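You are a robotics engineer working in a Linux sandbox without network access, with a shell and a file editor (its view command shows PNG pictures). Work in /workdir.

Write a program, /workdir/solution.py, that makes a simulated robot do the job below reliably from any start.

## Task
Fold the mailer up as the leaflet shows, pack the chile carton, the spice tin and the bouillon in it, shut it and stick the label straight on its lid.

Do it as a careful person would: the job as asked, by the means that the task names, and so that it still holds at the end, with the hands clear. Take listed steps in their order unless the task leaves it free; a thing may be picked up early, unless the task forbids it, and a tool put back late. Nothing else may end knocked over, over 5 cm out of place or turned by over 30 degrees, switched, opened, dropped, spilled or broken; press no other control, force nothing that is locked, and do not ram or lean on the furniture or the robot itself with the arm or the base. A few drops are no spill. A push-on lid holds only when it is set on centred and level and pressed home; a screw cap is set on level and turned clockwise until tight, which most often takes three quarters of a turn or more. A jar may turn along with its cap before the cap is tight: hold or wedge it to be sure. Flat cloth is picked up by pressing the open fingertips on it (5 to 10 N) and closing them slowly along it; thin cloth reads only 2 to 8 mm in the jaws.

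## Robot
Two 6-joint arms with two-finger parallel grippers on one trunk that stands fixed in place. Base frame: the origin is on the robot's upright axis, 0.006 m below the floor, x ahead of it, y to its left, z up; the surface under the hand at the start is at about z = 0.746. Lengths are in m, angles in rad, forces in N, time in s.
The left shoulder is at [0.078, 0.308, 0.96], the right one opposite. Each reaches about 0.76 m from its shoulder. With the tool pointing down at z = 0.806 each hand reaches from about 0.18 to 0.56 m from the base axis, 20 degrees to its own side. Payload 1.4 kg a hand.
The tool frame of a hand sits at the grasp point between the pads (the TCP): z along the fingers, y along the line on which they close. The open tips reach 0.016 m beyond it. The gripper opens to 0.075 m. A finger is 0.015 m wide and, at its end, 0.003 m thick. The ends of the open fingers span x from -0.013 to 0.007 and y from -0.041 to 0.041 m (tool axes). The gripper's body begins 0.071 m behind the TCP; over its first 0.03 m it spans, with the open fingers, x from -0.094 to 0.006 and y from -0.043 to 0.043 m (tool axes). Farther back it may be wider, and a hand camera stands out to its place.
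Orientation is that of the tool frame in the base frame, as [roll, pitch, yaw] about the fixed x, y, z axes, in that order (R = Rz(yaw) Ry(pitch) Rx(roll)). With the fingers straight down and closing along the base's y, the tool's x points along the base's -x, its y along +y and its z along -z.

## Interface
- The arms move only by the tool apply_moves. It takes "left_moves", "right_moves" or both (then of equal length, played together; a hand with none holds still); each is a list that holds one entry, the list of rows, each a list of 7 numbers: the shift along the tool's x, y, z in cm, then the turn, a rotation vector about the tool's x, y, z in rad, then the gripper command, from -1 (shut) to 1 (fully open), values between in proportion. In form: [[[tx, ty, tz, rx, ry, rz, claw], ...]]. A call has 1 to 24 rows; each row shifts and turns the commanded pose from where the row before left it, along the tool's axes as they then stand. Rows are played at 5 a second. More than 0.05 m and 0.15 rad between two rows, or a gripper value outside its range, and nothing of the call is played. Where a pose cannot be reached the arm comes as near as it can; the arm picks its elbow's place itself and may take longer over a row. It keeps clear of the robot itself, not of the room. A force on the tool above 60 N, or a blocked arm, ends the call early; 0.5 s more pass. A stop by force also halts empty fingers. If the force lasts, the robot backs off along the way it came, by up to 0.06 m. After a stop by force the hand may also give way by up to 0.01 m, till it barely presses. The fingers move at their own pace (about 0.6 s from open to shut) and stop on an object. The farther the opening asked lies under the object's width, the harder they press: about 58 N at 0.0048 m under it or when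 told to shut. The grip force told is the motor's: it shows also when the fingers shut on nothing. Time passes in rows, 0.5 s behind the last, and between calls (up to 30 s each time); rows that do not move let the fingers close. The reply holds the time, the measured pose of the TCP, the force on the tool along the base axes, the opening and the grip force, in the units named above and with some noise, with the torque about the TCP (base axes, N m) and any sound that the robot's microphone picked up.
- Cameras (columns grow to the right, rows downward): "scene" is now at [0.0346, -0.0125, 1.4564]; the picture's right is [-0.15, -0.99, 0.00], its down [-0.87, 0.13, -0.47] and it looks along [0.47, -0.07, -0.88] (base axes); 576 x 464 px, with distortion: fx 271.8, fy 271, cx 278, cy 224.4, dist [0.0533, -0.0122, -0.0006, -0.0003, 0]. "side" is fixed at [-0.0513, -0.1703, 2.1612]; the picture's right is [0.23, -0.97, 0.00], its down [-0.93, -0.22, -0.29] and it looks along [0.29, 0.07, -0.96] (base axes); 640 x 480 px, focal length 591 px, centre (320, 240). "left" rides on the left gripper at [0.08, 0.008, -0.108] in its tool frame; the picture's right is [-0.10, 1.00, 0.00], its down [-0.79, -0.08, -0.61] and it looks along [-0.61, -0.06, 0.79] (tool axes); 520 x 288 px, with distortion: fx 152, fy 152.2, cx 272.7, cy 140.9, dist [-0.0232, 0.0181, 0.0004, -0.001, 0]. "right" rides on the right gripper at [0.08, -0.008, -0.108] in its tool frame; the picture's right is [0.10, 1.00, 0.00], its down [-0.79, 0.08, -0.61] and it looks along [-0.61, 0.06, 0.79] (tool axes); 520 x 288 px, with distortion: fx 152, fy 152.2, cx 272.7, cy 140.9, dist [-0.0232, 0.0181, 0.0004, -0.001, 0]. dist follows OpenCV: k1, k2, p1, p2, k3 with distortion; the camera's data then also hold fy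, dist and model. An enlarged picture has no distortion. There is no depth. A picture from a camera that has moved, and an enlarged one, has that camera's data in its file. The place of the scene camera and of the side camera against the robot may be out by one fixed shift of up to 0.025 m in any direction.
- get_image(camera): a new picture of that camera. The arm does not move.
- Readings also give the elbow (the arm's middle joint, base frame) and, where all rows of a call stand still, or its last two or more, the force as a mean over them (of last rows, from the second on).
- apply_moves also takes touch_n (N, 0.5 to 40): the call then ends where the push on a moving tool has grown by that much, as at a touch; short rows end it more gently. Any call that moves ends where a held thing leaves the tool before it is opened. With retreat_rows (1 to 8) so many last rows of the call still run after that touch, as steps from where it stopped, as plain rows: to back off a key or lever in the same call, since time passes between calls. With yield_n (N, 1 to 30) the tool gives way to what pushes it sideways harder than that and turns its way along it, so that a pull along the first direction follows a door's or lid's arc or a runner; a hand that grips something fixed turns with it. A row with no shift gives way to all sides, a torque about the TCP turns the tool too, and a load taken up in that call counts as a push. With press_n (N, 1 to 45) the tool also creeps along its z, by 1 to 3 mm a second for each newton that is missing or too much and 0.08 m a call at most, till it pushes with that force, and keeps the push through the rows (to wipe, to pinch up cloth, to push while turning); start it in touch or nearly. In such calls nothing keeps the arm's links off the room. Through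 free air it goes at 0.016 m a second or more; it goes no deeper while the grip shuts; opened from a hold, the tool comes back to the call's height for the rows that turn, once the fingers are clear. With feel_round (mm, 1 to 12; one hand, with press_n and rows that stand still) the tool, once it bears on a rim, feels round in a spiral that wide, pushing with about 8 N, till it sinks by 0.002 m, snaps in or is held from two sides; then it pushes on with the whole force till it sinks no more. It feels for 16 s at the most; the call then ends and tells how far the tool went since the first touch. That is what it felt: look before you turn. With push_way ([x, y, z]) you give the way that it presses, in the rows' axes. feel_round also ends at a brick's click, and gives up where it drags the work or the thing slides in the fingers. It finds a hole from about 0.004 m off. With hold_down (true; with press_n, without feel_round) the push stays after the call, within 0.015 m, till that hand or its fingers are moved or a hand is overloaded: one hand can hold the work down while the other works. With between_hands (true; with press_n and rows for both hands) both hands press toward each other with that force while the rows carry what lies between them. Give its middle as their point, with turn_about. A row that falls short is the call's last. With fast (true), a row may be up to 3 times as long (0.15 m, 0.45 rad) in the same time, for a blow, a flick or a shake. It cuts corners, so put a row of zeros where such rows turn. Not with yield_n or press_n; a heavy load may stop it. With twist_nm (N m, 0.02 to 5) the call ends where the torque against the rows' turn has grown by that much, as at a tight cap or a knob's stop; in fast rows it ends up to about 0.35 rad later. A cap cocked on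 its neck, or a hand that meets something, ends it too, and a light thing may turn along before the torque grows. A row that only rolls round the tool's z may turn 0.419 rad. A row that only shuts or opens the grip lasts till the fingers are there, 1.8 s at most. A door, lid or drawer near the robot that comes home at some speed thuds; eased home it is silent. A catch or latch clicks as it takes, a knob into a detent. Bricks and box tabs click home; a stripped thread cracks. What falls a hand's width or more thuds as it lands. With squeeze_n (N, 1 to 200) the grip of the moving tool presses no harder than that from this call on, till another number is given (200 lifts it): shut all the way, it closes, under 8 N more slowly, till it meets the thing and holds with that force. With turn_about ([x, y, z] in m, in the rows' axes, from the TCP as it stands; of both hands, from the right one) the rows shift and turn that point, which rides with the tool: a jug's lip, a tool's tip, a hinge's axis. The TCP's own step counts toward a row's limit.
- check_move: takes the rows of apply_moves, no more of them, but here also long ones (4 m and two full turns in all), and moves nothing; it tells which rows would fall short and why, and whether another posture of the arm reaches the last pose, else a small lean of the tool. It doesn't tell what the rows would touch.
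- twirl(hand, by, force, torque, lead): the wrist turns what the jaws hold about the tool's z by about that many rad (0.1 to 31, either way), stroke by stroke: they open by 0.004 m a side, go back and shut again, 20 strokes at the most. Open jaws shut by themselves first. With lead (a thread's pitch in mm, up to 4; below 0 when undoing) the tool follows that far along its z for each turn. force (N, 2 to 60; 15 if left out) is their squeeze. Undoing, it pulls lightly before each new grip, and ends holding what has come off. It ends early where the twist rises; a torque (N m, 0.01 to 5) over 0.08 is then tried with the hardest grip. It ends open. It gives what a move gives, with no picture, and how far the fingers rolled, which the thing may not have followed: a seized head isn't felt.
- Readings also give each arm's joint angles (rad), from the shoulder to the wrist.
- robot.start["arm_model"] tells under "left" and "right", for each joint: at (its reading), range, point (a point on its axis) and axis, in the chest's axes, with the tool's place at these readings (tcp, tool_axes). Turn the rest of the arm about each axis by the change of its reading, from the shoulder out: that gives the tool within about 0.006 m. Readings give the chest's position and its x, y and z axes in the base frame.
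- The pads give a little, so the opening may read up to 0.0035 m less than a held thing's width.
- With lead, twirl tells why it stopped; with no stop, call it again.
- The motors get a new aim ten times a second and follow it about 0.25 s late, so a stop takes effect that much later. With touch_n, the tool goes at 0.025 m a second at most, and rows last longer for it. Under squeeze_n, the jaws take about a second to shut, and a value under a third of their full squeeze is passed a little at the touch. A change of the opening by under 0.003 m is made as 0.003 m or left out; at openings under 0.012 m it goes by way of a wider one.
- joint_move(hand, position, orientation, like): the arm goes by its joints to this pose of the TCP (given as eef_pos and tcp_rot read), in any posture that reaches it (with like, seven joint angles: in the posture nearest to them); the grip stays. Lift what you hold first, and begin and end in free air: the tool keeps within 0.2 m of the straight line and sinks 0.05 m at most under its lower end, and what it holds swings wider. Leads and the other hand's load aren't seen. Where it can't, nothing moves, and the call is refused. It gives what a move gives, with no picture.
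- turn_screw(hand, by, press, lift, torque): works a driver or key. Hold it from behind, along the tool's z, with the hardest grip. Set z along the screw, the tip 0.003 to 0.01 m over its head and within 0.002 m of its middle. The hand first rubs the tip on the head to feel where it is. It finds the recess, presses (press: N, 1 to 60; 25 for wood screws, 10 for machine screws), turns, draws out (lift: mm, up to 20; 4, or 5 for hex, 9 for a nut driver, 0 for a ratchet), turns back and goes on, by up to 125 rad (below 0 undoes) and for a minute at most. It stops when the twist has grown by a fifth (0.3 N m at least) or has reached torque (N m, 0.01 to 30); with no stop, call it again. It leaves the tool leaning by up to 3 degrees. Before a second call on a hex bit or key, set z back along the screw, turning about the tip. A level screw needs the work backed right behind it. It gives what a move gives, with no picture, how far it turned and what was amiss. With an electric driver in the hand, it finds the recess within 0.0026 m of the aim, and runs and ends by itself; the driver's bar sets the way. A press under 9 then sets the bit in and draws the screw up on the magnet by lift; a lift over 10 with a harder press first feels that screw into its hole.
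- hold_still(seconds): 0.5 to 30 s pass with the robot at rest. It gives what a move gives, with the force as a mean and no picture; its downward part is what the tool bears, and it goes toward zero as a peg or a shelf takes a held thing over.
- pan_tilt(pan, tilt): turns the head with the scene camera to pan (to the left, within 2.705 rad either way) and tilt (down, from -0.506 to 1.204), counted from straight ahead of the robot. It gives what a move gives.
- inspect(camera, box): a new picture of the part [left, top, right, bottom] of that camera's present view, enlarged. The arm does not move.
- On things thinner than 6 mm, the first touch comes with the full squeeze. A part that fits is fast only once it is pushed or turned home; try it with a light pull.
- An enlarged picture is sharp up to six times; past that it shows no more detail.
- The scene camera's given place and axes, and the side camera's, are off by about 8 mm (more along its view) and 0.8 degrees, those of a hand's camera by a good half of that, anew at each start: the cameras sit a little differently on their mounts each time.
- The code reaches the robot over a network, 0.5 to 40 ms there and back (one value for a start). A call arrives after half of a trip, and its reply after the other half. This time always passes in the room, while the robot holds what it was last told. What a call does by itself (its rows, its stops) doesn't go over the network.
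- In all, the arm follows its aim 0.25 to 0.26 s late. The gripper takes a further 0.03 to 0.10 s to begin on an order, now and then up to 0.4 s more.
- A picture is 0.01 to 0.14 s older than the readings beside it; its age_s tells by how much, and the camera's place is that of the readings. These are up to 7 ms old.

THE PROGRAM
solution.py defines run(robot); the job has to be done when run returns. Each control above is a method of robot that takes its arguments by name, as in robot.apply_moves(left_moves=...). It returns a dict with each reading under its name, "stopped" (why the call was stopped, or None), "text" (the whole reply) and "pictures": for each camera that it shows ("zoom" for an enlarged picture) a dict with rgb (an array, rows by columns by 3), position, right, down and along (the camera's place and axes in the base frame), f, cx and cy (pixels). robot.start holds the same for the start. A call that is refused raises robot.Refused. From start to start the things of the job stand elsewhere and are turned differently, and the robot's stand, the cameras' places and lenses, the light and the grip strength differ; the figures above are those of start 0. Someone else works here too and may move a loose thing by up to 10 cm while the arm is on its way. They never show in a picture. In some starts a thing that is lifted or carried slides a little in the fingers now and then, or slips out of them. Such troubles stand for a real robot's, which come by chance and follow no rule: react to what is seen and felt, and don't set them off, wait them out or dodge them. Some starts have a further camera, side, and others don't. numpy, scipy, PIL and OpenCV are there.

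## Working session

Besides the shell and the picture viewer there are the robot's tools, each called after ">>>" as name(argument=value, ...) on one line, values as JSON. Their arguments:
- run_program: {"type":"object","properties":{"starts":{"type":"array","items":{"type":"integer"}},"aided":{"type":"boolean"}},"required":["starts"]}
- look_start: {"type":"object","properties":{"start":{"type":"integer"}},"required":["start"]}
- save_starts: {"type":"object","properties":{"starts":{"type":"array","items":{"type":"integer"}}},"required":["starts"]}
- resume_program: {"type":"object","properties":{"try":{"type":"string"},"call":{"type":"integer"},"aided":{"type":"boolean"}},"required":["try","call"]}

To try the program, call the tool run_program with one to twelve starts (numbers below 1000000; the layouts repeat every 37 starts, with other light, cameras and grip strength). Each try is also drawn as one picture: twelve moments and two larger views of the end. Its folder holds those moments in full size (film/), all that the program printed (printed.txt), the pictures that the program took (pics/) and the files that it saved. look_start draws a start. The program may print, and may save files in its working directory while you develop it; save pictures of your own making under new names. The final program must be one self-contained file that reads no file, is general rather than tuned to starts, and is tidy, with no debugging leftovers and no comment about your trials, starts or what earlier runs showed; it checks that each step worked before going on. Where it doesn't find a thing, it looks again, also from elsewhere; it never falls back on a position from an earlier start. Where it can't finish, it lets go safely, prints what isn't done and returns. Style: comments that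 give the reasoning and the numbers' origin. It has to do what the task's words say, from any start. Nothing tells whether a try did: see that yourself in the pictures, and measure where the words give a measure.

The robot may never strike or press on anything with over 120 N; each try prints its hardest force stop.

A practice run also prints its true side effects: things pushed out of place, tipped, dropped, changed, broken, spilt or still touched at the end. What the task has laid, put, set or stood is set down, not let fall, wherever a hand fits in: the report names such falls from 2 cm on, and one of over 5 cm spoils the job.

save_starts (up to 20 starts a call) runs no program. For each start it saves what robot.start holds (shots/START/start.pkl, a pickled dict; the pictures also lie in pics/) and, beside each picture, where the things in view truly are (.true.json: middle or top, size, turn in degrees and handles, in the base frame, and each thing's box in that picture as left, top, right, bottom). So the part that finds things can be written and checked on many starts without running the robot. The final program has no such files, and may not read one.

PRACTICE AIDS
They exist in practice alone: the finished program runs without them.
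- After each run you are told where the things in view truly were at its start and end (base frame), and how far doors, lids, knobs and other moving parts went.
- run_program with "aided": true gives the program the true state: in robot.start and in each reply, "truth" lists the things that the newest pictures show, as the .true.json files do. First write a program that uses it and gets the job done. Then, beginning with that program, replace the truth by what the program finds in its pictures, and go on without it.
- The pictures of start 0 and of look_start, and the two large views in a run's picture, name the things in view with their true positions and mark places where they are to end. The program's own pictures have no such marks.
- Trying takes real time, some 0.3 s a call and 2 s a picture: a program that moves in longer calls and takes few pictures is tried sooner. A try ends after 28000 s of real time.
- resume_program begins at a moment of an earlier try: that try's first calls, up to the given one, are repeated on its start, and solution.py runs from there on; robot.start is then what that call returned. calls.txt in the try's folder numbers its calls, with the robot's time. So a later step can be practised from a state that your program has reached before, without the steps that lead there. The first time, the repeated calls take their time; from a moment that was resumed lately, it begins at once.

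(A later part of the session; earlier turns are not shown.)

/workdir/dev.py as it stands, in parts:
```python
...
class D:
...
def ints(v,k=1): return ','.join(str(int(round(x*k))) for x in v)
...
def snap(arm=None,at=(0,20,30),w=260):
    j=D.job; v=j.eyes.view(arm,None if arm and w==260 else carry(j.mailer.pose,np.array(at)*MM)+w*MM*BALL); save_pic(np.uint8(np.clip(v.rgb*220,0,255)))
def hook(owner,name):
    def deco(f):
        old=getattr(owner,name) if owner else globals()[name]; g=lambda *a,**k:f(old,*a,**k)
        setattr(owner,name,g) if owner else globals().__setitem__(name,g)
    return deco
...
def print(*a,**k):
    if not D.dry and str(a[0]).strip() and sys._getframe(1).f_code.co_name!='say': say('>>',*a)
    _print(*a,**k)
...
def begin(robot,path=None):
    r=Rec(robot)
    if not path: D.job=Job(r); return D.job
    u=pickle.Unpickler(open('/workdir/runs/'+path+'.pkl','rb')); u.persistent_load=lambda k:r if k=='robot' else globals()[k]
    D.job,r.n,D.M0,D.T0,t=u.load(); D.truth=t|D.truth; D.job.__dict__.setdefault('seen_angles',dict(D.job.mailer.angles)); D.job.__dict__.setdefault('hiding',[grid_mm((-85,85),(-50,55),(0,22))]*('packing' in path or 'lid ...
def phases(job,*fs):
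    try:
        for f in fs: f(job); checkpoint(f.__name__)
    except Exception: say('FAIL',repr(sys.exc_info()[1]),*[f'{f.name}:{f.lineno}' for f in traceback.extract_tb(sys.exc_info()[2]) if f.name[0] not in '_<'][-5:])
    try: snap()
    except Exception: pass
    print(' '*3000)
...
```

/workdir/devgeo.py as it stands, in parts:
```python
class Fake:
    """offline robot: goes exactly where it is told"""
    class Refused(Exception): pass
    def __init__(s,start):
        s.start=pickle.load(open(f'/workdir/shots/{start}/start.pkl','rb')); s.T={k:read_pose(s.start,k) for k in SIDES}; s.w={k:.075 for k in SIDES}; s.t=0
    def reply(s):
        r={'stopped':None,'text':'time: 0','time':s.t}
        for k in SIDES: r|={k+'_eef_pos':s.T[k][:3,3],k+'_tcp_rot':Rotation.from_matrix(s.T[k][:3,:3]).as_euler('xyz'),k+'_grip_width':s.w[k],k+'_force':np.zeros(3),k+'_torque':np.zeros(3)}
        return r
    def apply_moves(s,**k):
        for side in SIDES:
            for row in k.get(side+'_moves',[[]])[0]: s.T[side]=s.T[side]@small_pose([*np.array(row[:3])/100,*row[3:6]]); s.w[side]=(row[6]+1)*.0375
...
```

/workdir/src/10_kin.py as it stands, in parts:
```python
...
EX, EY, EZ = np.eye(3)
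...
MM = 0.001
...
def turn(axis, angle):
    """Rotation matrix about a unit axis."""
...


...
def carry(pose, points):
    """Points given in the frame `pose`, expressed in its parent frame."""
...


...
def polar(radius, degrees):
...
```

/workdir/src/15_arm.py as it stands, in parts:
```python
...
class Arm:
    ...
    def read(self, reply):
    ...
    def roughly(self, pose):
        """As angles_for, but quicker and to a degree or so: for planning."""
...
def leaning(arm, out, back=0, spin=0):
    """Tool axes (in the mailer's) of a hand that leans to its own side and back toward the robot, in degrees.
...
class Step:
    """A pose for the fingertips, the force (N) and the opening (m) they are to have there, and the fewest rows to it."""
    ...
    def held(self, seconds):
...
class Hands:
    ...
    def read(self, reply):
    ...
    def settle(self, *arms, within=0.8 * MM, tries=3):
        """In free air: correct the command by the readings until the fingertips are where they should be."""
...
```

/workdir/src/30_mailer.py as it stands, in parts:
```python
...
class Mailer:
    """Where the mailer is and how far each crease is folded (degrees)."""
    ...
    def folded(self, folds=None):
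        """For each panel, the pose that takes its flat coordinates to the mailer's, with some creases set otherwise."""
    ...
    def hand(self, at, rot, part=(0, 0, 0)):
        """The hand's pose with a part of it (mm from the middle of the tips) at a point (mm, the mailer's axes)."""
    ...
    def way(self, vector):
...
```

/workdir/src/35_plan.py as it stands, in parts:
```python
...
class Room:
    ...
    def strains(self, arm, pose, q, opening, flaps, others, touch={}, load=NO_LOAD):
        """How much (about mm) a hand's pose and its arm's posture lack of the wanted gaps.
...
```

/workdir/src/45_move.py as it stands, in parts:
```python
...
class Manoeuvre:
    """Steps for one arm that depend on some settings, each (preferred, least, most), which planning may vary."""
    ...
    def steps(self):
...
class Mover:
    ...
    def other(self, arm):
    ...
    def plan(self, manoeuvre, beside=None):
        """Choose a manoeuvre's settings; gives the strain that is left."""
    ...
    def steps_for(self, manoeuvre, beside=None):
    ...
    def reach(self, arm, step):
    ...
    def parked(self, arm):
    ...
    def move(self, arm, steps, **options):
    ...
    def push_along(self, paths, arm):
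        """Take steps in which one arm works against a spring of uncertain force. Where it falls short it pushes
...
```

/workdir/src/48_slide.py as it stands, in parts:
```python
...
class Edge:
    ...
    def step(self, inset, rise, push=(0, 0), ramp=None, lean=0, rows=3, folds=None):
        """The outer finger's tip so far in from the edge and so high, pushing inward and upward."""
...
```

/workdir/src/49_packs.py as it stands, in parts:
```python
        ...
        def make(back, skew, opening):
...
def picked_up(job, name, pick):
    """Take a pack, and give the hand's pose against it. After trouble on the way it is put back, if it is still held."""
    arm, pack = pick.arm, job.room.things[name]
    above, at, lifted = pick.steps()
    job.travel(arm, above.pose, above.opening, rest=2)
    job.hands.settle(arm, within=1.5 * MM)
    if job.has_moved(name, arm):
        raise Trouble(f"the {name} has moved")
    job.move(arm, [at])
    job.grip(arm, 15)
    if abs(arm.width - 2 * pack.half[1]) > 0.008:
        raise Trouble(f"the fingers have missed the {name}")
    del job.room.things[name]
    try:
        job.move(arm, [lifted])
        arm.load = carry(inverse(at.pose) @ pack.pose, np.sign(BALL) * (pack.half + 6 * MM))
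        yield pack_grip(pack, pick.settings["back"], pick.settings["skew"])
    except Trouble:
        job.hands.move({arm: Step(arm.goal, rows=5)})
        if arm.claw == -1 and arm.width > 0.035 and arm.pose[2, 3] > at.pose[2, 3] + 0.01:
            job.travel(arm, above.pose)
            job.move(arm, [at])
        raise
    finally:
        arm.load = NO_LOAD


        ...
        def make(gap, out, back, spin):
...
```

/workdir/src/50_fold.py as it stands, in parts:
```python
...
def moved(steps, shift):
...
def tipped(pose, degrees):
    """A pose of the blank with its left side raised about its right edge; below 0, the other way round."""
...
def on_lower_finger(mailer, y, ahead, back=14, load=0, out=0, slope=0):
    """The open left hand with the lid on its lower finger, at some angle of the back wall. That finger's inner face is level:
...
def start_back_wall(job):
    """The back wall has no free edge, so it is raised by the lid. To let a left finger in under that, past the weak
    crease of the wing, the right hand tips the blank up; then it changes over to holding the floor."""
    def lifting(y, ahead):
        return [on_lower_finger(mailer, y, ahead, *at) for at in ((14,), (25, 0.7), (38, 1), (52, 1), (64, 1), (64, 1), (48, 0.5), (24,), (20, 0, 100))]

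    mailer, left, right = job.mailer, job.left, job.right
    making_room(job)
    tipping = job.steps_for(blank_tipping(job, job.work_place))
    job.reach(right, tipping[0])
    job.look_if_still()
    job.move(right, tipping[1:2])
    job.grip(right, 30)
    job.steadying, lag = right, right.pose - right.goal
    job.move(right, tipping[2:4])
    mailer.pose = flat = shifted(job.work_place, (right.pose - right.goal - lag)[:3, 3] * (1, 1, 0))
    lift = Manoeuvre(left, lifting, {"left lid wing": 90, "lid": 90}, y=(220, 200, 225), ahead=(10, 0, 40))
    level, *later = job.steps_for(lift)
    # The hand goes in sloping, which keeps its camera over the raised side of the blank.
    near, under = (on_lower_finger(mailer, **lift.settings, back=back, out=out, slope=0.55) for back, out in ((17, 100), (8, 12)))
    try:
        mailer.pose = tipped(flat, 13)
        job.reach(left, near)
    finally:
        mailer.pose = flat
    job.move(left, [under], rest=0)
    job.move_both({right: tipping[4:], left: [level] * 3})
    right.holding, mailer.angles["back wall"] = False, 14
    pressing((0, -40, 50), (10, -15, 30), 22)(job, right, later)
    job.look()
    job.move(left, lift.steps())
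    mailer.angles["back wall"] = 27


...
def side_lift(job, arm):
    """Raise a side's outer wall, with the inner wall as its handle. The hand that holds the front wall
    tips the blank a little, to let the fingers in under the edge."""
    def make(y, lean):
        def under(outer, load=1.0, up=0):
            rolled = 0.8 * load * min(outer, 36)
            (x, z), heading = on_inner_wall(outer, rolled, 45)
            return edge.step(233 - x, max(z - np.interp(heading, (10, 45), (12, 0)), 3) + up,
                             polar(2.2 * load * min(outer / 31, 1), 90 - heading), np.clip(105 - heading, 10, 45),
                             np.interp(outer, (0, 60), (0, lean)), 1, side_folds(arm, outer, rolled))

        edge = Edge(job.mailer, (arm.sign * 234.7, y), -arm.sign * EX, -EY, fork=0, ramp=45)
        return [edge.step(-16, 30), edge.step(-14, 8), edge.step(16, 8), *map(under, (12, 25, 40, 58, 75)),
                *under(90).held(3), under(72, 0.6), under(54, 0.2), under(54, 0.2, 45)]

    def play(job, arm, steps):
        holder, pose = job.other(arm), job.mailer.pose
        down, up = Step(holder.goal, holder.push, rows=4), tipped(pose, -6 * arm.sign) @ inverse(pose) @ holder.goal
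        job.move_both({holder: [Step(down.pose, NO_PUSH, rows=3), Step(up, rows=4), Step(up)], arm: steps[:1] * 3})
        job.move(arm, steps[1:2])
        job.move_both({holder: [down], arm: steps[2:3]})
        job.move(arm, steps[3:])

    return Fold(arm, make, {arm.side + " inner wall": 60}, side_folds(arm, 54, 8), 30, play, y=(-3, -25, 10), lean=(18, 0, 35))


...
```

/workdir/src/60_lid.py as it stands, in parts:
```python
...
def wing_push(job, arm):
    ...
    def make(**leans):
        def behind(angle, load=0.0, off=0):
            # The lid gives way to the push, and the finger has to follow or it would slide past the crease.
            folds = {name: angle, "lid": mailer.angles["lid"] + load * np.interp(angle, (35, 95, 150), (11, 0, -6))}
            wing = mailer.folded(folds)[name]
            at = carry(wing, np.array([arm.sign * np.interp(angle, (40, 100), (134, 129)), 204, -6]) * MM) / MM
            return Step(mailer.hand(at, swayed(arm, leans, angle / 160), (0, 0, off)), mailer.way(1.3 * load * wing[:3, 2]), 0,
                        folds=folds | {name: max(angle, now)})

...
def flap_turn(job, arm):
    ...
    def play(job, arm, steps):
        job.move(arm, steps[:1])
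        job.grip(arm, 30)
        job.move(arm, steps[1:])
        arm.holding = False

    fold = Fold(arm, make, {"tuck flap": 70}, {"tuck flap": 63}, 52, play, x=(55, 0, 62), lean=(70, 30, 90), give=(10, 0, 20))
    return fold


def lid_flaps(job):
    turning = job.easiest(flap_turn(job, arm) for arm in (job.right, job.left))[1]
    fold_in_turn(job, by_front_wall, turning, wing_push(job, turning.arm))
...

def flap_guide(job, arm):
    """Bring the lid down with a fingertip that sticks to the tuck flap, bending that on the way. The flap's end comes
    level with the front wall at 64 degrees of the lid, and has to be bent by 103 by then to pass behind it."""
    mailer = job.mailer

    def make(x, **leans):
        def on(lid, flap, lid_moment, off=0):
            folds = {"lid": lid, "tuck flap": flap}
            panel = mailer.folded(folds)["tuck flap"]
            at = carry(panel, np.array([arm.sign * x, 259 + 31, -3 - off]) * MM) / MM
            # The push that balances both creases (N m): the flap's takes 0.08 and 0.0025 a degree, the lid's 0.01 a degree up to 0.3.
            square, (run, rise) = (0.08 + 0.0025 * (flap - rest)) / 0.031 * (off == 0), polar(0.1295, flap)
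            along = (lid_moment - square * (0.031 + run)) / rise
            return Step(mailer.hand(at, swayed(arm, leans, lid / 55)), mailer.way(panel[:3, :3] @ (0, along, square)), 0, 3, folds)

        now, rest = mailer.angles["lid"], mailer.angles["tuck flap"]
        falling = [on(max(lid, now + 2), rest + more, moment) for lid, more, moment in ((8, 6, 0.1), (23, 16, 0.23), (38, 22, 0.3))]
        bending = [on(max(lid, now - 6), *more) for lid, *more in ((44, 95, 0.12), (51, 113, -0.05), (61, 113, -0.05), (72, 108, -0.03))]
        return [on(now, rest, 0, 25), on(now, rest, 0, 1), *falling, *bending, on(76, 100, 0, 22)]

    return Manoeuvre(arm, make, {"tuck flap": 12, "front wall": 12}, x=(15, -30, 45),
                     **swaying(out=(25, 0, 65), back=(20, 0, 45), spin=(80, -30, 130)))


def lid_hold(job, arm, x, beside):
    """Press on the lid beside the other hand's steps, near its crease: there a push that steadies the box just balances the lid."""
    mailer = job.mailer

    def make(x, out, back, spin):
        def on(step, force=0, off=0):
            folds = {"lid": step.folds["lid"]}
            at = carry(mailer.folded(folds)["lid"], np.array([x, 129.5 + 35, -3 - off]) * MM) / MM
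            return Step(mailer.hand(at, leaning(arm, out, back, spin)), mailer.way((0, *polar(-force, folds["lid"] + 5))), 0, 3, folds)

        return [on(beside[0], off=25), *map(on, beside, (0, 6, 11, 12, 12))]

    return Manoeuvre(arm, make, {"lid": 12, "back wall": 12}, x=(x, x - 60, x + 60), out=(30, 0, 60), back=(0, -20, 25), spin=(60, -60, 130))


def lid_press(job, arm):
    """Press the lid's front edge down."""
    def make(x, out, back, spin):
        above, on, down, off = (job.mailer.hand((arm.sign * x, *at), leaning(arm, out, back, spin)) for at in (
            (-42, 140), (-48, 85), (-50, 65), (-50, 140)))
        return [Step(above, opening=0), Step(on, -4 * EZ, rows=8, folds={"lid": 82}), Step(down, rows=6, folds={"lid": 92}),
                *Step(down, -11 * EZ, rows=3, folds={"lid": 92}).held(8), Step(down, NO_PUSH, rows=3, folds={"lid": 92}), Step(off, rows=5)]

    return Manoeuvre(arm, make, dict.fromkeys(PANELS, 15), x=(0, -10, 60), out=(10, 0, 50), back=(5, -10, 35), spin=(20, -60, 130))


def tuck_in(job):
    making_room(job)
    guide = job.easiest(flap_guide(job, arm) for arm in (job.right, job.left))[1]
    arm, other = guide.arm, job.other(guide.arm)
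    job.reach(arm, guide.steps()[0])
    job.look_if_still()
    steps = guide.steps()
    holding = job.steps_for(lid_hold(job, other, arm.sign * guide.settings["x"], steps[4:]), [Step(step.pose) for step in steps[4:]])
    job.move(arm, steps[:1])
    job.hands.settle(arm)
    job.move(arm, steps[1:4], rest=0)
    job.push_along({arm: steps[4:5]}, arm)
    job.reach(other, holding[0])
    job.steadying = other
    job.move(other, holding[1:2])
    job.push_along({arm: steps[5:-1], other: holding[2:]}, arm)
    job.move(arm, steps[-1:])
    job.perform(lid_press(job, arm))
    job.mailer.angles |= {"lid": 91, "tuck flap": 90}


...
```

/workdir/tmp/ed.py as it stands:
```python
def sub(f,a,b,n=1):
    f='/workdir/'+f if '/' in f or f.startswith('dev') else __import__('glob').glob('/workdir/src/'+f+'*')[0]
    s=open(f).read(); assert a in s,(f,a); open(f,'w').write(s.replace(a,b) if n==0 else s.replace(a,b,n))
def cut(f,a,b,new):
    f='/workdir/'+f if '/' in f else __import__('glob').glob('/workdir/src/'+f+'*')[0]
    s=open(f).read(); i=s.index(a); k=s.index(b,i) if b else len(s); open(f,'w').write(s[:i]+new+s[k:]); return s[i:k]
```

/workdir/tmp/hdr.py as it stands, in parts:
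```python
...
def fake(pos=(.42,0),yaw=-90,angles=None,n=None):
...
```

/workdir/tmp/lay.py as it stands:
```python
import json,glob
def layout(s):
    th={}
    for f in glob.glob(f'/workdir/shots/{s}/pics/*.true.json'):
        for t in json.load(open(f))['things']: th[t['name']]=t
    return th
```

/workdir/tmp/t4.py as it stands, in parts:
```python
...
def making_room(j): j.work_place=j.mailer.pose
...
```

```bash
cd /workdir && cat > tmp/e1.py <<'EOF'
exec(open('tmp/ed.py').read())
sub('50','''    def make(y, lean):
        def under(outer, load=1.0, up=0):''','''    def make(y, ramp, lean):
        def under(outer, load=1.0, up=0):''')
sub('50','''            return edge.step(233 - x, max(z - np.interp(heading, (10, 45), (12, 0)), 3) + up,
                             polar(2.2 * load * min(outer / 31, 1), 90 - heading), np.clip(105 - heading, 10, 45),
''','''            return edge.step(233 - x, z + up, polar(2.2 * load * min(outer / 31, 1), 90 - heading), np.clip(105 - heading, 10, ramp),
''')
sub('50','''fork=0, ramp=45)
        return [edge.step(-16, 30), edge.step(-14, 8), edge.step(16, 8), *map(under, (12, 25, 40, 58, 75)),''','''0, ramp)
        return [edge.step(-16, 45), edge.step(-14, 22), edge.step(14, 22), *map(under, (22, 40, 58, 75)),''')
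sub('50','-6 * arm.sign','-7 * arm.sign')
sub('50','y=(-3, -25, 10), lean=(18, 0, 35))','y=(-3, -25, 10), ramp=(45, 28, 45), lean=(18, 0, 35))')
EOF
python3 tmp/e1.py; cat tmp/hdr.py | head -60; cat > tmp/t.py <<'EOF'
exec(open('/workdir/tmp/hdr.py').read())
for y in (-.08,-.03,0,.05,.12,.2):
  for yaw in (-94,-88,-78):
    j=fake((.41,y),yaw,{'front wall':80},n=31); j.room.things={}
    m=j.mailer
    def lifting(y, ahead):
        return [on_lower_finger(m, y, ahead, *at) for at in ((14,), (25, 0.7), (38, 1), (52, 1), (64, 1), (64, 1), (48, 0.5), (24,), (20, 0, 100))]
    lift = Manoeuvre(j.left, lifting, {"left lid wing": 90, "lid": 90}, y=(220, 200, 225), ahead=(10, 0, 40)); c=j.plan(lift)
    print(y,yaw,ints(lift.settings.values()),round(c),[round(j.left.roughly(on_lower_finger(m, **lift.settings, back=b, out=o, slope=s).pose)[1],2) for s in (.55,.35,0) for b,o in ((17,100),(8,12))])
EOF
python3 tmp/t.py | sed 's/np.float64//g'
```

```text
import glob,os
os.chdir('/workdir'); os.environ['OMP_NUM_THREADS']=os.environ['OPENBLAS_NUM_THREADS']='1'
exec(compile(''.join(open(f).read() for f in sorted(glob.glob('src/[0-9]*.py'))+['dev.py','devgeo.py','tmp/lay.py']),'<src>','exec'))
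D.dry=True
LF={n:(T[0] if isinstance(T,tuple) else T) for n,T in (lambda L:L.items() if isinstance(L,dict) else enumerate(L))(pickle.load(open('tmp/leaflets.pkl','rb')))}
def _look(s,expected={}): s.mailer.angles|=expected
Job.look=_look; Job.find=lambda s,n:None; Job.recheck=lambda *a:where()!="bring_label"; Job.has_moved=lambda *a,**k:False
Eyes.view=lambda *a,**k:None
def fit_pack(v,n,b,free=0): return 1,b.pose
BOX={'front wall':87,'back wall':87}
for s in SIDES: BOX|={s+' front ear':90,s+' back ear':90,s+' outer wall':90,s+' wall top':90,s+' inner wall':90}
def fake(pos=(.42,0),yaw=-90,angles=None,n=None):
    j=D.job=Job(Rec(Fake(31))); j.room.slack=0; z=.74
    if n is not None:
        L=layout(n); z=L['mailer']['centre'][2]
        if pos is None: pos,yaw=L['mailer']['centre'][:2],L['mailer']['yaw']
        P=lambda k:frame(turn(EZ,L[k]['yaw']*DEG),L[k]['centre'])
        j.room.things={k:Block(P(k),PACKS[k]) for k in PACKS}|{'label feeder':Feeder(P('label')@inverse(LABEL_ON_FEEDER),FEEDER_SIZE),'leaflet':Block(LF[n]@LEAFLET_FACE@frame(pos=(0,.15,-.04)),(.43,.31,.1))}
    j.mailer.pose=on_table(*pos,yaw*DEG,z); j.mailer.angles|=angles or {}; j.room.table=z-.0015
    j.hands.move({a:Step(j.rest_pose(a),opening=0) for a in (j.left,j.right)},by_joints=True); return j
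def bare_table(j,arm):
    T=inverse(j.room.things['leaflet'].pose@inverse(LEAFLET_FACE@frame(pos=(0,.15,-.04)))); y=j.room.things['leaflet'].pose[1,3]
    return lambda P:bool(np.all((P[:,1]<y+.95)&(P[:,1]>y-.2)&(P[:,0]>.2)))

@hook(Hands,'read')
def _(old,s,r):
    old(s,r)
    for a in s.arms.values(): a.q=a.aim
-0.08 -94 221,22 0 [(0.62), (-0.52), (0.49), (-0.04), (0.35), (0.05)]
-0.08 -88 222,14 0 [(0.58), (-0.44), (0.44), (0.04), (0.27), (0.14)]
-0.08 -78 225,10 0 [(0.61), (0.7), (0.47), (0.59), (0.31), (0.46)]
-0.03 -94 218,18 1 [(0.13), (-0.67), (0.38), (-0.19), (0.18), (-0.02)]
-0.03 -88 222,14 0 [(0.48), (-0.3), (0.38), (0.17), (0.18), (0.32)]
-0.03 -78 225,10 0 [(0.55), (0.64), (0.4), (0.51), (0.21), (0.37)]
0 -94 221,18 0 [(-0.13), (-0.75), (0.26), (-0.28), (0.13), (-0.04)]
0 -88 222,14 0 [(0.29), (-0.3), (0.35), (0.15), (0.12), (0.28)]
0 -78 225,10 0 [(0.52), (0.6), (0.37), (0.47), (0.15), (0.32)]
0.05 -94 221,24 0 [(0.52), (-0.04), (0.36), (0.41), (0.14), (0.29)]
0.05 -88 221,20 0 [(0.51), (0.38), (0.36), (0.45), (0.13), (0.29)]
0.05 -78 222,14 0 [(0.51), (0.59), (0.35), (0.45), (0.12), (0.29)]
0.12 -94 221,31 0 [(0.51), (0.51), (0.35), (0.45), (0.12), (0.29)]
0.12 -88 221,28 0 [(0.52), (0.59), (0.36), (0.46), (0.13), (0.3)]
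0.12 -78 222,22 0 [(0.51), (0.59), (0.35), (0.46), (0.12), (0.3)]
0.2 -94 221,40 0 [(0.51), (0.59), (0.36), (0.46), (0.13), (0.3)]
0.2 -88 222,37 0 [(0.52), (0.6), (0.36), (0.46), (0.14), (0.31)]
0.2 -78 221,31 0 [(0.51), (0.6), (0.35), (0.46), (0.12), (0.3)]
```

```bash
cd /workdir && sed -n 1,181p src/35_plan.py
```

```text
# ------------------------------------------------------------- keeping clear

def hand_surface():
    """Points (m) all over a shut hand and its camera, and for each the finger it moves with (-1, 1; 0 for none)."""
    points = []
    for back in (1, 8, 16, 26, 36, 46, 54, 64, 76):        # each finger is a plate with one straight and one slanting edge
        slant, thick = np.interp(back, (0, 54, 64), (-6, -58, -94)), np.interp(back, (0, 16, 66), (2.3, 5.5, 25))
        points += [(x, side * y, -back, side) for x in np.linspace(slant, 6, int((6 - slant) / 13) + 2)
                   for side in (-1, 1) for y in (0, thick)]
    points += [(x, y, -back, 0) for back in (87, 102, 117) for x in np.linspace(-95, 5, 8) for y in np.linspace(-44, 44, 7)
               if back == 87 or abs(y) == 44 or x in (-95, 5)]
    points += [(x, y, -back, 0) for x in (68, 85, 102) for y in (-28, -9, 9, 28) for back in (116, 135, 155)]
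    points += [(x, y, -130, 0) for x in (20, 36, 52) for y in (-15, 15)]
    return np.array(points)[:, :3] * MM, np.array(points)[:, 3:] * EY / 2


HAND_POINTS, HAND_SPREAD = hand_surface()
FINGERS = [np.flatnonzero(side * HAND_SPREAD[:, 1] > 0) for side in (-1, 1)]
# Balls cover each arm, for keeping the two apart; they were sized to agree with check_move. These (tool axes) are
# those of the two fingers, the gripper's body, its camera and, the last two, its motors.
HAND_BALLS = np.array([(0, 1, 0), (0, -1, 0), (-25, 1, -40), (-25, -1, -40), (-75, 19, -75), (-75, -19, -75), (-10, 16, -80),
                       (-10, -16, -80), (86, 0, -125), (36, 0, -120), (-44, 0, -130), (-45, 0, -175)]) * MM
BALL_SPREAD = np.outer([1, -1] * 3 + [0] * 6, EY / 2)
BALL_RADII = np.array([11, 11, 32, 32, 27, 27, 31, 31, 24, 20, 34, 34, 49, 31, 39, 32, 65, 58]) * MM
GRIPPER_BALLS, ARM_BALLS = slice(10), slice(10, None)


def arm_balls(arm, q, opening=0):
    """The middles of the balls round the hand, the wrist's two motors, the forearm and the elbow's motor."""
    tool, (_, _, elbow, pitch, yaw, _), axes = arm.chain.links(q)
    forearm = turn(axes[2], 0.24) @ (elbow - pitch)     # it runs past the elbow, 60 mm off its axis
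    return np.vstack([carry(tool, HAND_BALLS + opening * BALL_SPREAD), pitch, yaw + 0.85 * (yaw - carry(tool, arm.chain.wrist)),
                      pitch + np.outer((0.19, 0.48, 0.86), forearm), elbow - 0.03 * axes[2]])


def ball_gaps(balls, others, real):
    """Each ball's gap to the other arm in any of some postures. The robot itself lets the two grippers meet,
    so between those only real postures count."""
    gaps = np.linalg.norm(balls[:, None] - others[:, None], axis=-1).min(0, initial=1) - BALL_RADII - BALL_RADII[:, None]
    if not real:
        gaps[GRIPPER_BALLS, GRIPPER_BALLS] = 1
    return gaps.min(1)


def sides_of(corners):
    """Outward normals of a convex polygon's sides, and their distances from the origin."""
    corners = corners[:, :2]
    runs = np.roll(corners, -1, axis=0) - corners
    normals = runs[:, ::-1] * (1, -1) / np.linalg.norm(runs, axis=1, keepdims=True)
    normals *= np.sign(np.sum((corners - corners.mean(0)) * normals, axis=1, keepdims=True))
    return normals, np.sum(corners * normals, axis=1)


PANEL_SIDES = {name: sides_of(panel[3]) for name, panel in PANELS.items()}
PANEL_DOTS = {name: np.array([dot for dot in grid_mm(range(-220, 235, 24), range(-120, 317, 24)) if np.all(normals @ dot[:2] < offsets)]).reshape(-1, 3)
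              for name, (normals, offsets) in PANEL_SIDES.items()}


CUBE = grid_mm(*[(-1000, 1000)] * 3)


class Block:
    """A box-shaped thing: its pose and half its size."""

    def __init__(self, pose, size):
        self.pose, self.half = pose, np.divide(size, 2)

    def corners(self, wider=0):
        return carry(self.pose, CUBE * (self.half + wider))

    def distance(self, points):
        beyond = np.abs(carry(inverse(self.pose), points)) - self.half
        return np.linalg.norm(np.maximum(beyond, 0), axis=-1) + np.minimum(beyond.max(-1), 0)


class Flap:
    """A panel of the mailer where it stands."""

    def __init__(self, name, pose):
        self.name, self.back = name, inverse(pose)

    def distance(self, points):
        """The points start with a hand's. Card is thin, so a finger that has points on both sides counts as through."""
        local, (normals, offsets) = carry(self.back, points), PANEL_SIDES[self.name]
        beside, above = (local[:, :2] @ normals.T - offsets).max(1), local[:, 2]
        gaps = np.hypot(np.maximum(beside, 0), above)
        for finger in FINGERS if gaps.min() < 10 * MM else ():
            facing = finger[beside[finger] < 0]
            if len(facing) and above[facing].min() < 0 < above[facing].max():
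                through = facing[above[facing] * (above[facing].max() + above[facing].min()) <= 0]
                gaps[through] = -np.minimum(gaps[through], -beside[through])
        return gaps - CARD / 2


def raised_flaps(mailer, folds=None):
    frames = mailer.folded(folds)
    return [Flap(name, mailer.pose @ frames[name]) for name, panel in PANELS.items()
            if mailer.pose[2, 2] < 0.99 or max(panel[3] @ frames[name][2, :3]) + frames[name][2, 3] > 8 * MM]


# Seen face on and far from the floor, the open lid's parts are known only to about 14 mm.
LID_PARTS = {"lid", "tuck flap", "left lid wing", "right lid wing"}

# The plate that carries the arms juts out over the table. The hands also stay out from under it.
PLATE = Block(frame(pos=(0, 0, 0.82)), (0.32, 1.1, 0.2))


def shortfall(gaps, wanted):
    """By how many mm the nearest gap is under the wanted one; further such gaps add a little, to show the way out."""
    short = np.maximum(wanted - gaps / MM, 0)
    return short.max(initial=0) + 0.03 * short.sum()


class Room:
    """All that the arms have to keep clear of."""

    def __init__(self, mailer, table):
        self.mailer, self.table, self.things = mailer, table, {}
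        self.slack = 0.025      # how much farther to keep from things as long as the arms' errors are unknown
        self.caution = 0.0      # and how much farther from the robot itself, once it has refused a move

    def body_strains(self, balls, others, real=True):
        """`others` are the other arm's balls in its real postures and in its commanded ones."""
        kind, apart = "" if real else "pushing ", np.minimum(ball_gaps(balls, others[0], real), ball_gaps(balls, others[1], False))
        return {kind + "plate": shortfall(PLATE.distance(balls) - BALL_RADII - self.caution, 17),
                kind + "arm": shortfall(apart - self.caution, 22)}

    def strains(self, arm, pose, q, opening, flaps, others, touch={}, load=NO_LOAD):
        """How much (about mm) a hand's pose and its arm's posture lack of the wanted gaps.
        `touch` tells for things and flaps how many mm of the fingers may touch them."""
        balls, radii = arm_balls(arm, q, opening), BALL_RADII[ARM_BALLS]
        hand = np.vstack([HAND_POINTS + opening * HAND_SPREAD, load])
        points = np.vstack([carry(pose, hand), balls[ARM_BALLS]])
        sizes = np.append(np.zeros(len(hand)), radii)
        behind = np.concatenate([-HAND_POINTS[:, 2] / MM, np.zeros(len(load)), np.full(len(radii), 200)])
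        out = self.body_strains(balls, others)
        out["table"] = shortfall((points[:, 2] - sizes)[behind > 40] - self.table, 12)
        for name, thing in [*self.things.items(), *((flap.name, flap) for flap in flaps)]:
            slack = self.slack + (name in LID_PARTS and LID_PARTS.isdisjoint(touch)) * 0.014
            gaps, beyond = thing.distance(points) - sizes - slack, behind - touch.get(name, -50)
            if gaps.min() < 8 * MM:
                out[name] = max(out.get(name, 0), shortfall(gaps[beyond > 0], np.minimum(beyond[beyond > 0] / 7, 8)))
        return out


def reluctance(free, settings):
    """A small cost for settings that are not the preferred ones."""
    return 4 * sum(((settings[name] - preferred) / (most - least)) ** 2 for name, (preferred, least, most) in free.items())


def search(cost, free, start=None):
    """The values of the `free` settings, each (preferred, least, most), that cost least: a pattern search from
    the preferred ones, and from random ones as long as these leave a real strain."""
    preferred, low, high = np.array(list(free.values()), float).reshape(-1, 3).T
    span, random = high - low, np.random.default_rng(0)

    def total(values):
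        settings = dict(zip(free, values))
        return cost(settings) + reluctance(free, settings)

    def descend(values):
        least = total(values)
        for share in (0.2, 0.1, 0.05, 0.025):
            moved = least > 0.3
            while moved:
                moved = False
                for change in np.vstack([np.diag(span), -np.diag(span)]) * share:
                    tried = np.clip(values + change, low, high)
                    if (tried != values).any() and (worth := total(tried)) < least - 0.02:
                        values, least, moved = tried, worth, True
        return least, values

    least, best = descend(preferred if start is None else np.array([start[name] for name in free]))
    for _ in range(2):
        if least > 7:
            worth, values = descend(min(random.uniform(low, high, (40, len(span))), key=total))
            if worth < least:
                least, best = worth, values
    return dict(zip(free, best))
```

```bash
cd /workdir && cat > tmp/e1.py <<'EOF'
exec(open('tmp/ed.py').read())
sub('50','''    mailer, left, right = job.mailer, job.left, job.right
    making_room(job)
    tipping''','''    def entering(ahead, slope):
        """The hand goes in sloping, which keeps its camera over the raised side of the blank."""
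        return [on_lower_finger(Mailer(flat, mailer.angles), lift.settings["y"], ahead, back, 0, out, slope) for back, out in ((17, 100), (8, 12))]

    mailer, left, right = job.mailer, job.left, job.right
    making_room(job)
    tipping''')
cut('50','''    # The hand goes in sloping, which keeps''','''    finally:
        mailer.pose = flat''','''    try:
        mailer.pose = tipped(flat, 13)
        near, under = job.steps_for(Manoeuvre(left, entering, lift.touch, ahead=(lift.settings["ahead"], 0, 40), slope=(0.55, 0.1, 0.55)))
        job.reach(left, near)
''')
EOF
python3 tmp/e1.py; cat > tmp/t.py <<'EOF'
exec(open('/workdir/tmp/hdr.py').read())
for y in (-.08,-.03,0,.05,.12,.2):
  for yaw in (-94,-88,-78):
    j=fake((.41,y),yaw,{'front wall':80},n=31); j.room.things={}
    m=j.mailer; flat=m.pose
    def lifting(y, ahead):
        return [on_lower_finger(m, y, ahead, *at) for at in ((14,), (25, 0.7), (38, 1), (52, 1), (64, 1), (64, 1), (48, 0.5), (24,), (20, 0, 100))]
    def entering(ahead, slope):
        return [on_lower_finger(Mailer(flat, m.angles), lift.settings["y"], ahead, back, 0, out, slope) for back, out in ((17, 100), (8, 12))]
    lift = Manoeuvre(j.left, lifting, {"left lid wing": 90, "lid": 90}, y=(220, 200, 225), ahead=(10, 0, 40)); c=j.plan(lift)
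    m.pose=tipped(flat,13); e=Manoeuvre(j.left, entering, lift.touch, ahead=(lift.settings["ahead"], 0, 40), slope=(0.55, 0.1, 0.55)); D.quiet=True; D.dry=False; j.plan(e); D.dry=True
    print(y,yaw,ints(lift.settings.values()),ints(e.settings.values(),10),{k:round(v) for k,v in j.strains(j.left,e.steps(),e.touch).items() if v>1})
EOF
python3 tmp/t.py
```

```text
-0.08 -94 221,22 300,6 {}
-0.08 -88 222,14 220,6 {}
-0.08 -78 225,10 100,6 {}
-0.03 -94 218,18 260,6 {}
-0.03 -88 222,14 220,6 {}
-0.03 -78 225,10 100,6 {}
0 -94 221,18 260,6 {}
0 -88 222,14 220,6 {}
0 -78 225,10 100,6 {}
0.05 -94 221,24 320,6 {}
0.05 -88 221,20 200,6 {}
0.05 -78 222,14 140,6 {}
0.12 -94 221,31 310,6 {}
0.12 -88 221,28 280,6 {}
0.12 -78 222,22 220,6 {}
0.2 -94 221,40 400,6 {}
0.2 -88 222,37 370,6 {}
0.2 -78 221,31 310,6 {}
```

```bash
cd /workdir && f(){ echo "# $1"; W=130 ./lq $1 $2 $3 | grep -v "recheck\|let_go\|withdraw\|by_front_wall\|insist" ; }; f 1 507 700 | head -45; f 4 556 653 | head -40
```

```text
# 1
== packing call 507 t937 cpu128
514 look 0.98 0.5,1.5/-0.1
516 play r38,66,224 e0,2,3 f0,0,1 |
517 play r38,66,224 e0,3,0 f1,-1,1 w2.2/33 | MAI410,14,744/-88/0 lid-0.7
520 play r92,31,210 e-1,1,4 f-1,2,-2 | MAI410,14,745/-88/0 lid-2.1 tuck65
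525 look 0.98 0.5,1.5/0.0
529 attempt r148,24,162 e1,2,1 f0,1,-1 | MAI410,14,744/-88/0 lid13 Rw3.9
535 look 0.98 1.0,1.7/0.0
547 attempt r148,12,157 e0,2,0 f0,0,-1 | MAI409,14,744/-88/0 lid15 Rw14
553 look 0.98 0.5,1.7/-0.0
561 look 0.97 0.6,1.6/-0.2
565 attempt r148,13,157 e0,2,0 f0,0,-1 | MAI408,14,744/-87/0 lid15 Rw18
583 attempt r148,12,156 e-1,1,0 f0,0,-1 | lid-2.7 Rw84
589 look 0.98 0.2,1.6/-0.3
596 look 0.97 0.5,1.5/-0.3
600 attempt l-150,15,153 e2,4,5 f1,1,-2 | MAI407,14,744/-87/0 lid13 Lw6
619 attempt l-146,13,160 e0,3,2 f1,1,-1 | MAI407,14,744/-87/0 lid17 Lw9
637 attempt l-145,8,158 e-1,4,3 f0,0,-1 | MAI404,14,744/-87/0 lid18
643 look 0.98 1.0,1.5/-0.1
655 attempt l-148,9,155 e0,2,3 f0,0,-2 | MAI403,13,744/-87/0 lid17 Lw12
673 attempt l-148,9,155 e1,2,2 f0,0,-1 | lid18
691 attempt l-148,7,154 e2,1,1 f1,0,-1 | MAI404,13,744/-87/0 lid18 Lw18
# 4
== packing call 556 t1014 cpu127
565 play l-35,67,224 e-3,2,1 f-1,-3,1 |
566 play l-35,67,224 e-2,3,2 f-1,-2,1 w2.4/31 | lid-2.1 tuck3.6
569 play l-90,35,208 e-1,4,7 f0,2,-2 | MAI409,-32,737/-92/0 lid-3.1 tuck60
577 attempt l-148,23,162 e-3,6,5 f0,0,-2 | MAI410,-33,737/-92/0 lid-8 Lw79
594 attempt r147,24,164 e3,3,-4 f-1,1,-1 | MAI406,-32,737/-94/0 lid10 Rw3.3
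608 attempt travel | MAI409,-32,737/-94/0
612 attempt r147,20,162 e2,1,-4 f-1,0,-1 | MAI404,-23,737/-94/0 lid10 tuck64 Rw16
630 attempt r147,19,161 e1,0,-2 f0,0,-2 | MAI405,-19,737/-94/0 lid-6 Rw76
647 attempt r146,20,163 e2,1,-1 f-1,0,-2 | lid-7 Rw90
== lid_flaps call 653 t1279 cpu156
```

```bash
cd /workdir && f(){ echo "# $1"; W=140 ./lq $1 $2 $3 | grep -v "recheck\|let_go\|withdraw\|by_front_wall\|insist" ; }; f 9 560 640 | head -24; f 11 580 650 | head -24;  f 4 653 682 | head -20; f 13 660 699 | head -22
```

```text
# 9
562 drag l-10,-66,38 e-2,-5,1 f-1,0,1 |
563 drag l-10,-66,38 e0,-1,1 f0,0,2 w2.6/33 |
564 drag l72,-85,85 e-1,1,1 f0,0,-1 | MAI415,2,742/-90/0
575 look 0.98 1.1,1.7/0.1
579 attempt l-147,19,162 e-1,1,2 f1,0,-1 | MAI418,0,742/-91/0 lid-6 Lw85
580 attempt travel | lid-1.4
585 look 0.98 0.4,2.1/-0.2
== lid_flaps call 585 t1195 cpu163
589 look 0.98 0.4,2.2/-0.3
590 tuck_in r15,57,232 e1,3,-5 f0,1,1 |
594 tuck_in r15,-15,178 e1,-2,-3 f-1,1,5 | lid30 tuck76
595 tuck_in r15,-41,150 e2,-3,-7 f-2,1,2 | MAI421,0,742/-91/0 lid49 Lw88
596 tuck_in travel | MAI422,0,742/-91/0
597 tuck_in l-9,47,92 e-2,0,0 f2,4,0 |
598 tuck_in r15,-46,135 e3,-6,-10 f-1,-4,4 l-9,44,90 e-3,-6,-5 f1,6,2 | MAI423,-1,742/-90/0 lid58
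599 tuck_in r15,-46,116 e10,-7,-15 f1,-6,2 l-9,41,87 e-6,-10,-8 f1,7,5 | MAI426,0,742/-83/0 lid69 tuck83
600 tuck_in r15,-53,95 e-3,26,16 f0,0,2 l-9,37,83 e-12,-37,-14 f1,4,8 | MAI398,5,742/-80/0 lid85 tuck59
>> While trying to tuck in the flap: the right fingers have slipped off.
607 look 0.95 tuck59-14
easiest r drag 44,9 lid:54 tuck:112
travel strain drag r 0,166,166
609 drag travel | MAI425,7,742/-78/0 lid78
611 look 0.80 1.6,-8.7/-3.1 lid78-20 tuck59-11
# 11
580 attempt r147,13,158 e0,0,0 f0,0,-2 | MAI433,16,747/-85/0 lid-2.5 Rw80
594 attempt travel | MAI435,16,747/-84/0
597 attempt r146,14,161 e1,0,0 f-1,0,-2 | lid-4 Rw92
== lid_flaps call 603 t1187 cpu150
easiest l drag 0,0 tuck:10
608 look 0.91
609 drag l0,-66,38 e-5,-4,-3 f1,0,0 |
610 drag l0,-66,38 e-2,-2,-3 f0,0,1 w2.6/32 | MAI434,15,747/-84/0
611 drag l4,-96,85 e-2,-2,-3 f0,0,-1 | MAI407,8,747/-87/0
621 tuck_in r15,50,232 e0,0,-3 f0,0,0 |
625 tuck_in r15,-15,179 e2,2,0 f-1,1,4 | lid24 tuck83
626 tuck_in r15,-41,151 e11,-5,-12 f-1,2,0 | lid6 tuck65
>> While trying to tuck in the flap: the right fingers have slipped off.
636 tuck_in r15,29,228 e0,2,-2 f0,1,1 |
640 tuck_in r15,-15,179 e2,-3,-2 f-2,1,3 | lid24 tuck83
641 tuck_in r15,-41,151 e10,-6,-10 f-1,1,1 | lid7 tuck65
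642 tuck_in travel | MAI404,-3,747/-88/0 lid12
643 tuck_in l-9,47,92 e-2,2,-4 f1,4,0 | MAI387,-4,747/-83/0
644 tuck_in r15,-46,135 e11,0,-7 f1,-2,2 l-9,44,90 e-7,-15,-10 f0,5,2 | MAI375,-5,747/-78/0
645 tuck_in r15,-46,116 e12,0,-4 f2,-6,2 l-9,41,87 e-14,-20,-15 f0,10,7 | MAI368,-3,747/-76/0 tuck82
646 tuck_in r15,-53,95 e6,11,6 f2,-4,2 l-9,37,83 e-22,-18,-21 f-1,8,5 | MAI360,-1,747/-76/0 lid8 tuck92
647 tuck_in r15,-60,72 e-2,22,20 f2,-3,2 l-9,34,77 e-24,-13,-25 f-1,5,3 | MAI353,1,747/-77/0 tuck96
>> While trying to tuck in the flap: the right fingers have slipped off.
# 4
658 tuck_in r15,57,232 e4,3,-6 f0,1,1 |
662 tuck_in r15,-15,178 e5,2,3 f-2,2,2 | lid20 tuck85
663 tuck_in r15,-41,150 e5,15,17 f-1,2,5 | MAI403,-19,737/-96/0 lid24 tuck100
664 tuck_in r15,-41,150 e5,15,17 f0,1,4 |
665 tuck_in r15,-41,150 e5,15,16 f-1,1,5 | tuck103
666 tuck_in travel | Lw82
667 tuck_in l-9,47,92 e-4,5,0 f2,4,0 |
668 tuck_in r15,-46,135 e6,3,3 f1,-3,4 l-9,44,90 e-4,-3,-4 f2,6,2 | lid40 tuck114 Lw87
669 tuck_in r15,-46,116 e6,6,5 f1,-5,4 l-9,41,87 e-6,-5,-5 f2,9,6 | MAI402,-19,737/-95/0 lid48 tuck138
670 tuck_in r15,-53,95 e6,4,3 f0,-6,3 l-9,37,83 e-6,-5,-6 f2,8,8 | lid61
671 tuck_in r15,-60,72 e6,5,4 f1,-5,2 l-9,34,77 e-8,-2,-5 f1,5,8 | MAI404,-19,737/-94/0 lid72 tuck128
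672 tuck_in r15,-86,65 e1,4,5 f-2,1,-1 | MAI398,-16,737/-93/0 lid78 tuck99
673 tuck_in travel | MAI397,-16,737/-93/0 lid81
676 tuck_in r21,-50,140 e1,5,8 f0,0,-2 | MAI394,-13,737/-91/0 lid91 tuck89
682 look 0.94 Lw89-10
== shutting call 682 t1337 cpu161
label offset None
# 13
663 attempt r150,21,158 e2,3,3 f0,0,-2 | MAI416,17,751/-82/0 lid-6 Rw81
664 attempt travel | lid-1.4
== lid_flaps call 669 t1171 cpu159
674 tuck_in r15,58,232 e2,1,0 f2,-2,-1 |
678 tuck_in r15,-15,179 e4,-3,-3 f-1,2,3 | lid24 tuck83
679 tuck_in r15,-41,151 e2,17,16 f0,3,5 | tuck92 Rt86 Ri94
680 tuck_in r15,-41,151 e3,11,10 f-1,1,4 | lid31 Rw85
681 tuck_in r15,-41,151 e4,7,6 f-1,0,3 |
682 tuck_in travel | B91 lid34
683 tuck_in l-9,47,92 e-4,5,-3 f1,5,1 | tuck88
684 tuck_in r15,-46,135 e5,-3,-5 f0,-3,4 l-9,44,90 e-6,0,-6 f1,6,4 | lid48 tuck100 Lw88 Rw88
685 tuck_in r15,-46,116 e6,-3,-5 f0,-5,3 l-9,41,87 e-7,0,-7 f0,8,7 | lid56 tuck119
686 tuck_in r15,-53,95 e6,0,-2 f0,-5,2 l-9,37,83 e-6,2,-6 f0,7,9 | lid65
687 tuck_in r15,-60,72 e5,3,0 f0,-5,2 l-9,34,77 e-6,4,-5 f0,4,9 | lid75
688 tuck_in r15,-86,65 e-1,3,2 f-2,2,-1 | tuck100
690 tuck_in travel | lid78
693 tuck_in r19,-50,140 e-1,6,3 f1,-1,-1 | MAI413,18,751/-82/0 lid91 tuck89
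699 look 0.95 Lw89-8 Rw89-7
== shutting call 699 t1231 cpu163
label offset None
```

```bash
cd /workdir && cp src/60_lid.py tmp/60_lid_old.py
cat > tmp/e1.py <<'EOF'
exec(open('tmp/ed.py').read())
sub('60','load * np.interp(angle, (35, 95, 150), (11, 0, -6))','load * np.interp(angle, (35, 60, 95, 150), (19, 13, 0, -8))')
sub('60','np.interp(angle, (40, 100), (134, 129)), 204, -6','np.interp(angle, (40, 100), (134, 129)), 200, -6')
sub('60','mailer.way(1.3 * load * wing[:3, 2])','mailer.way(np.interp(angle, (90, 150), (2.4, 1.5)) * load * wing[:3, 2])')
cut('60','def flap_guide(job, arm):','def lid_press(job, arm):','''def flap_guide(job, arm):
    """Bring the lid down with its corner between the open fingers: the rear tip bears on the lid and the front one bends the
    tuck flap. The flap's end comes level with the front wall at 64 degrees of the lid, and passes behind it if bent by over 103."""
    mailer = job.mailer

    def make(x, out):
        def on(lid, flap, behind, ahead, off=0, gap=None):
            """The tips are `behind` and `ahead` of the crease, the front one maybe `off` the flap; or the rear one is a `gap` from it."""
            folds = {"lid": lid, "tuck flap": flap}
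            top, face = (mailer.folded(folds)[name] for name in folds)
            rear, front = (carry(panel, np.array([arm.sign * x, 259 + y, -1.5 - z]) * MM) for panel, y, z in ((top, -behind, 0), (face, ahead, off)))
            gap = rear - front if gap is None else gap
            # The pushes that balance both creases (N m): the flap's takes 0.08 and 0.0025 a degree, the lid's 0.01 a degree up to 0.3.
            on_flap = 0 if off else (0.08 + 0.0025 * (flap - rest)) / (ahead * MM)
            on_lid = max(min(0.01 * (lid - now), 0.3) / MM - on_flap * (ahead + polar(129.5, flap)[0]), 0) / (129.5 - behind)
            rot = turn(EX, np.arctan2(gap[2], gap[1])) @ leaning(arm, out, 0, 90)
            return Step(mailer.hand((front + gap / 2) / MM, rot, (6, 0, 0)), mailer.way(on_lid * top[:3, 2] + on_flap * face[:3, 2]),
                        np.linalg.norm(gap), 3, folds)

        now, rest, apart = mailer.angles["lid"], mailer.angles["tuck flap"], 0.056 * EY
        first, shut = on(now, rest, 0, 48, 2, apart), on(92, 90, 20, 0, 20)
        bending = [on(max(lid, min(now + 22, 52)), *more) for lid, *more in (
            (22, rest + 22, 20, 48), (38, 104, 28, 45), (47, 113, 35, 43), (56, 116, 40, 42), (66, 115, 40, 36), (74, 107, 40, 27))]
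        return [*moved([first], 0.03 * EZ), first, on(min(now + 13, 52), rest + 5, 0, 48, 0, apart), *bending, on(78, 100, 35, 15, 15),
                *Step(shut.pose, -11 * EZ, shut.opening, 8, shut.folds).held(8), shut, *moved([shut], 0.05 * EZ)]

    return Manoeuvre(arm, make, {"tuck flap": 45, "lid": 45, "front wall": 12}, x=(15, -10, 55), out=(25, 0, 50))


def backstop(job, arm, x):
    """Set the shut fingers behind the box, in line with a push that would slide it away."""
    def make(x, out, back, spin):
        return [Step(job.mailer.hand((x, y, z), leaning(arm, out, back, spin)), opening=0, rows=3) for y, z in ((84, 85), (84, 48), (73, 48))]

    return Manoeuvre(arm, make, {"lid": 25, "back wall": 25}, x=(x, x - 25, x + 25), out=(30, 0, 60), back=(0, -20, 20), spin=(70, -60, 130))


''')
cut('60','''    holding = job.steps_for(lid_hold''','''    job.mailer.angles |= {"lid": 91''','''    job.move(arm, steps[:1])
    job.hands.settle(arm)
    job.move(arm, steps[1:3], rest=0)
    job.push_along({arm: steps[3:5]}, arm)
    above, *behind = job.steps_for(backstop(job, other, arm.sign * guide.settings["x"]), steps[4:])
    job.reach(other, above)
    job.move(other, behind)
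    job.steadying = other
    job.push_along({arm: steps[5:9]}, arm)
    job.move(arm, steps[9:])
''')
EOF
python3 tmp/e1.py; time ./dry "[0,1,2,4,8,9,33,31]" "[packed,lid_flaps,shutting]"
```

```text
0 place 41,0,-88; at 41,0,-88 17s
1 place 41,0,-88; at 41,0,-88 16s
2 place 41,7,-88; at 41,7,-88; place 41,3,-88 15s
4 place 41,-2,-88; at 41,-2,-88; place 41,0,-88 14s
8 place 41,6,-88; at 41,6,-88; place 41,1,-88 16s
9 place 41,0,-88; at 41,0,-88 15s
31 place 41,0,-88; at 41,0,-88 13s
33 place 41,13,-88; at 41,13,-88; place 41,10,-88 18s
real	1m5.980s
user	2m3.888s
sys	0m0.183s
```

```bash
cd /workdir && cat > exp/h1.py <<'EOF'
D.split=1
@hook(Mover,'move')
def _(old,s,arm,steps,**k):
    if len(steps)>8 and steps[3].folds and any('wing' in f for f in steps[3].folds) and D.split:
        D.split-=1
        for st in steps: old(s,arm,[st],rest=0)
    else: old(s,arm,steps,**k)
@hook(Mover,'push_along')
def _(old,s,p,arm):
    old(s,p,arm); snap(s.other(arm) if s.parked(s.other(arm)) else None,(0,0,90),170)
def run(robot):
    j=begin(robot,'072_start1/packing'); phases(j, lid_flaps, shutting, labelling)
EOF
./mk exp/h1.py
```

```text
(no output)
```

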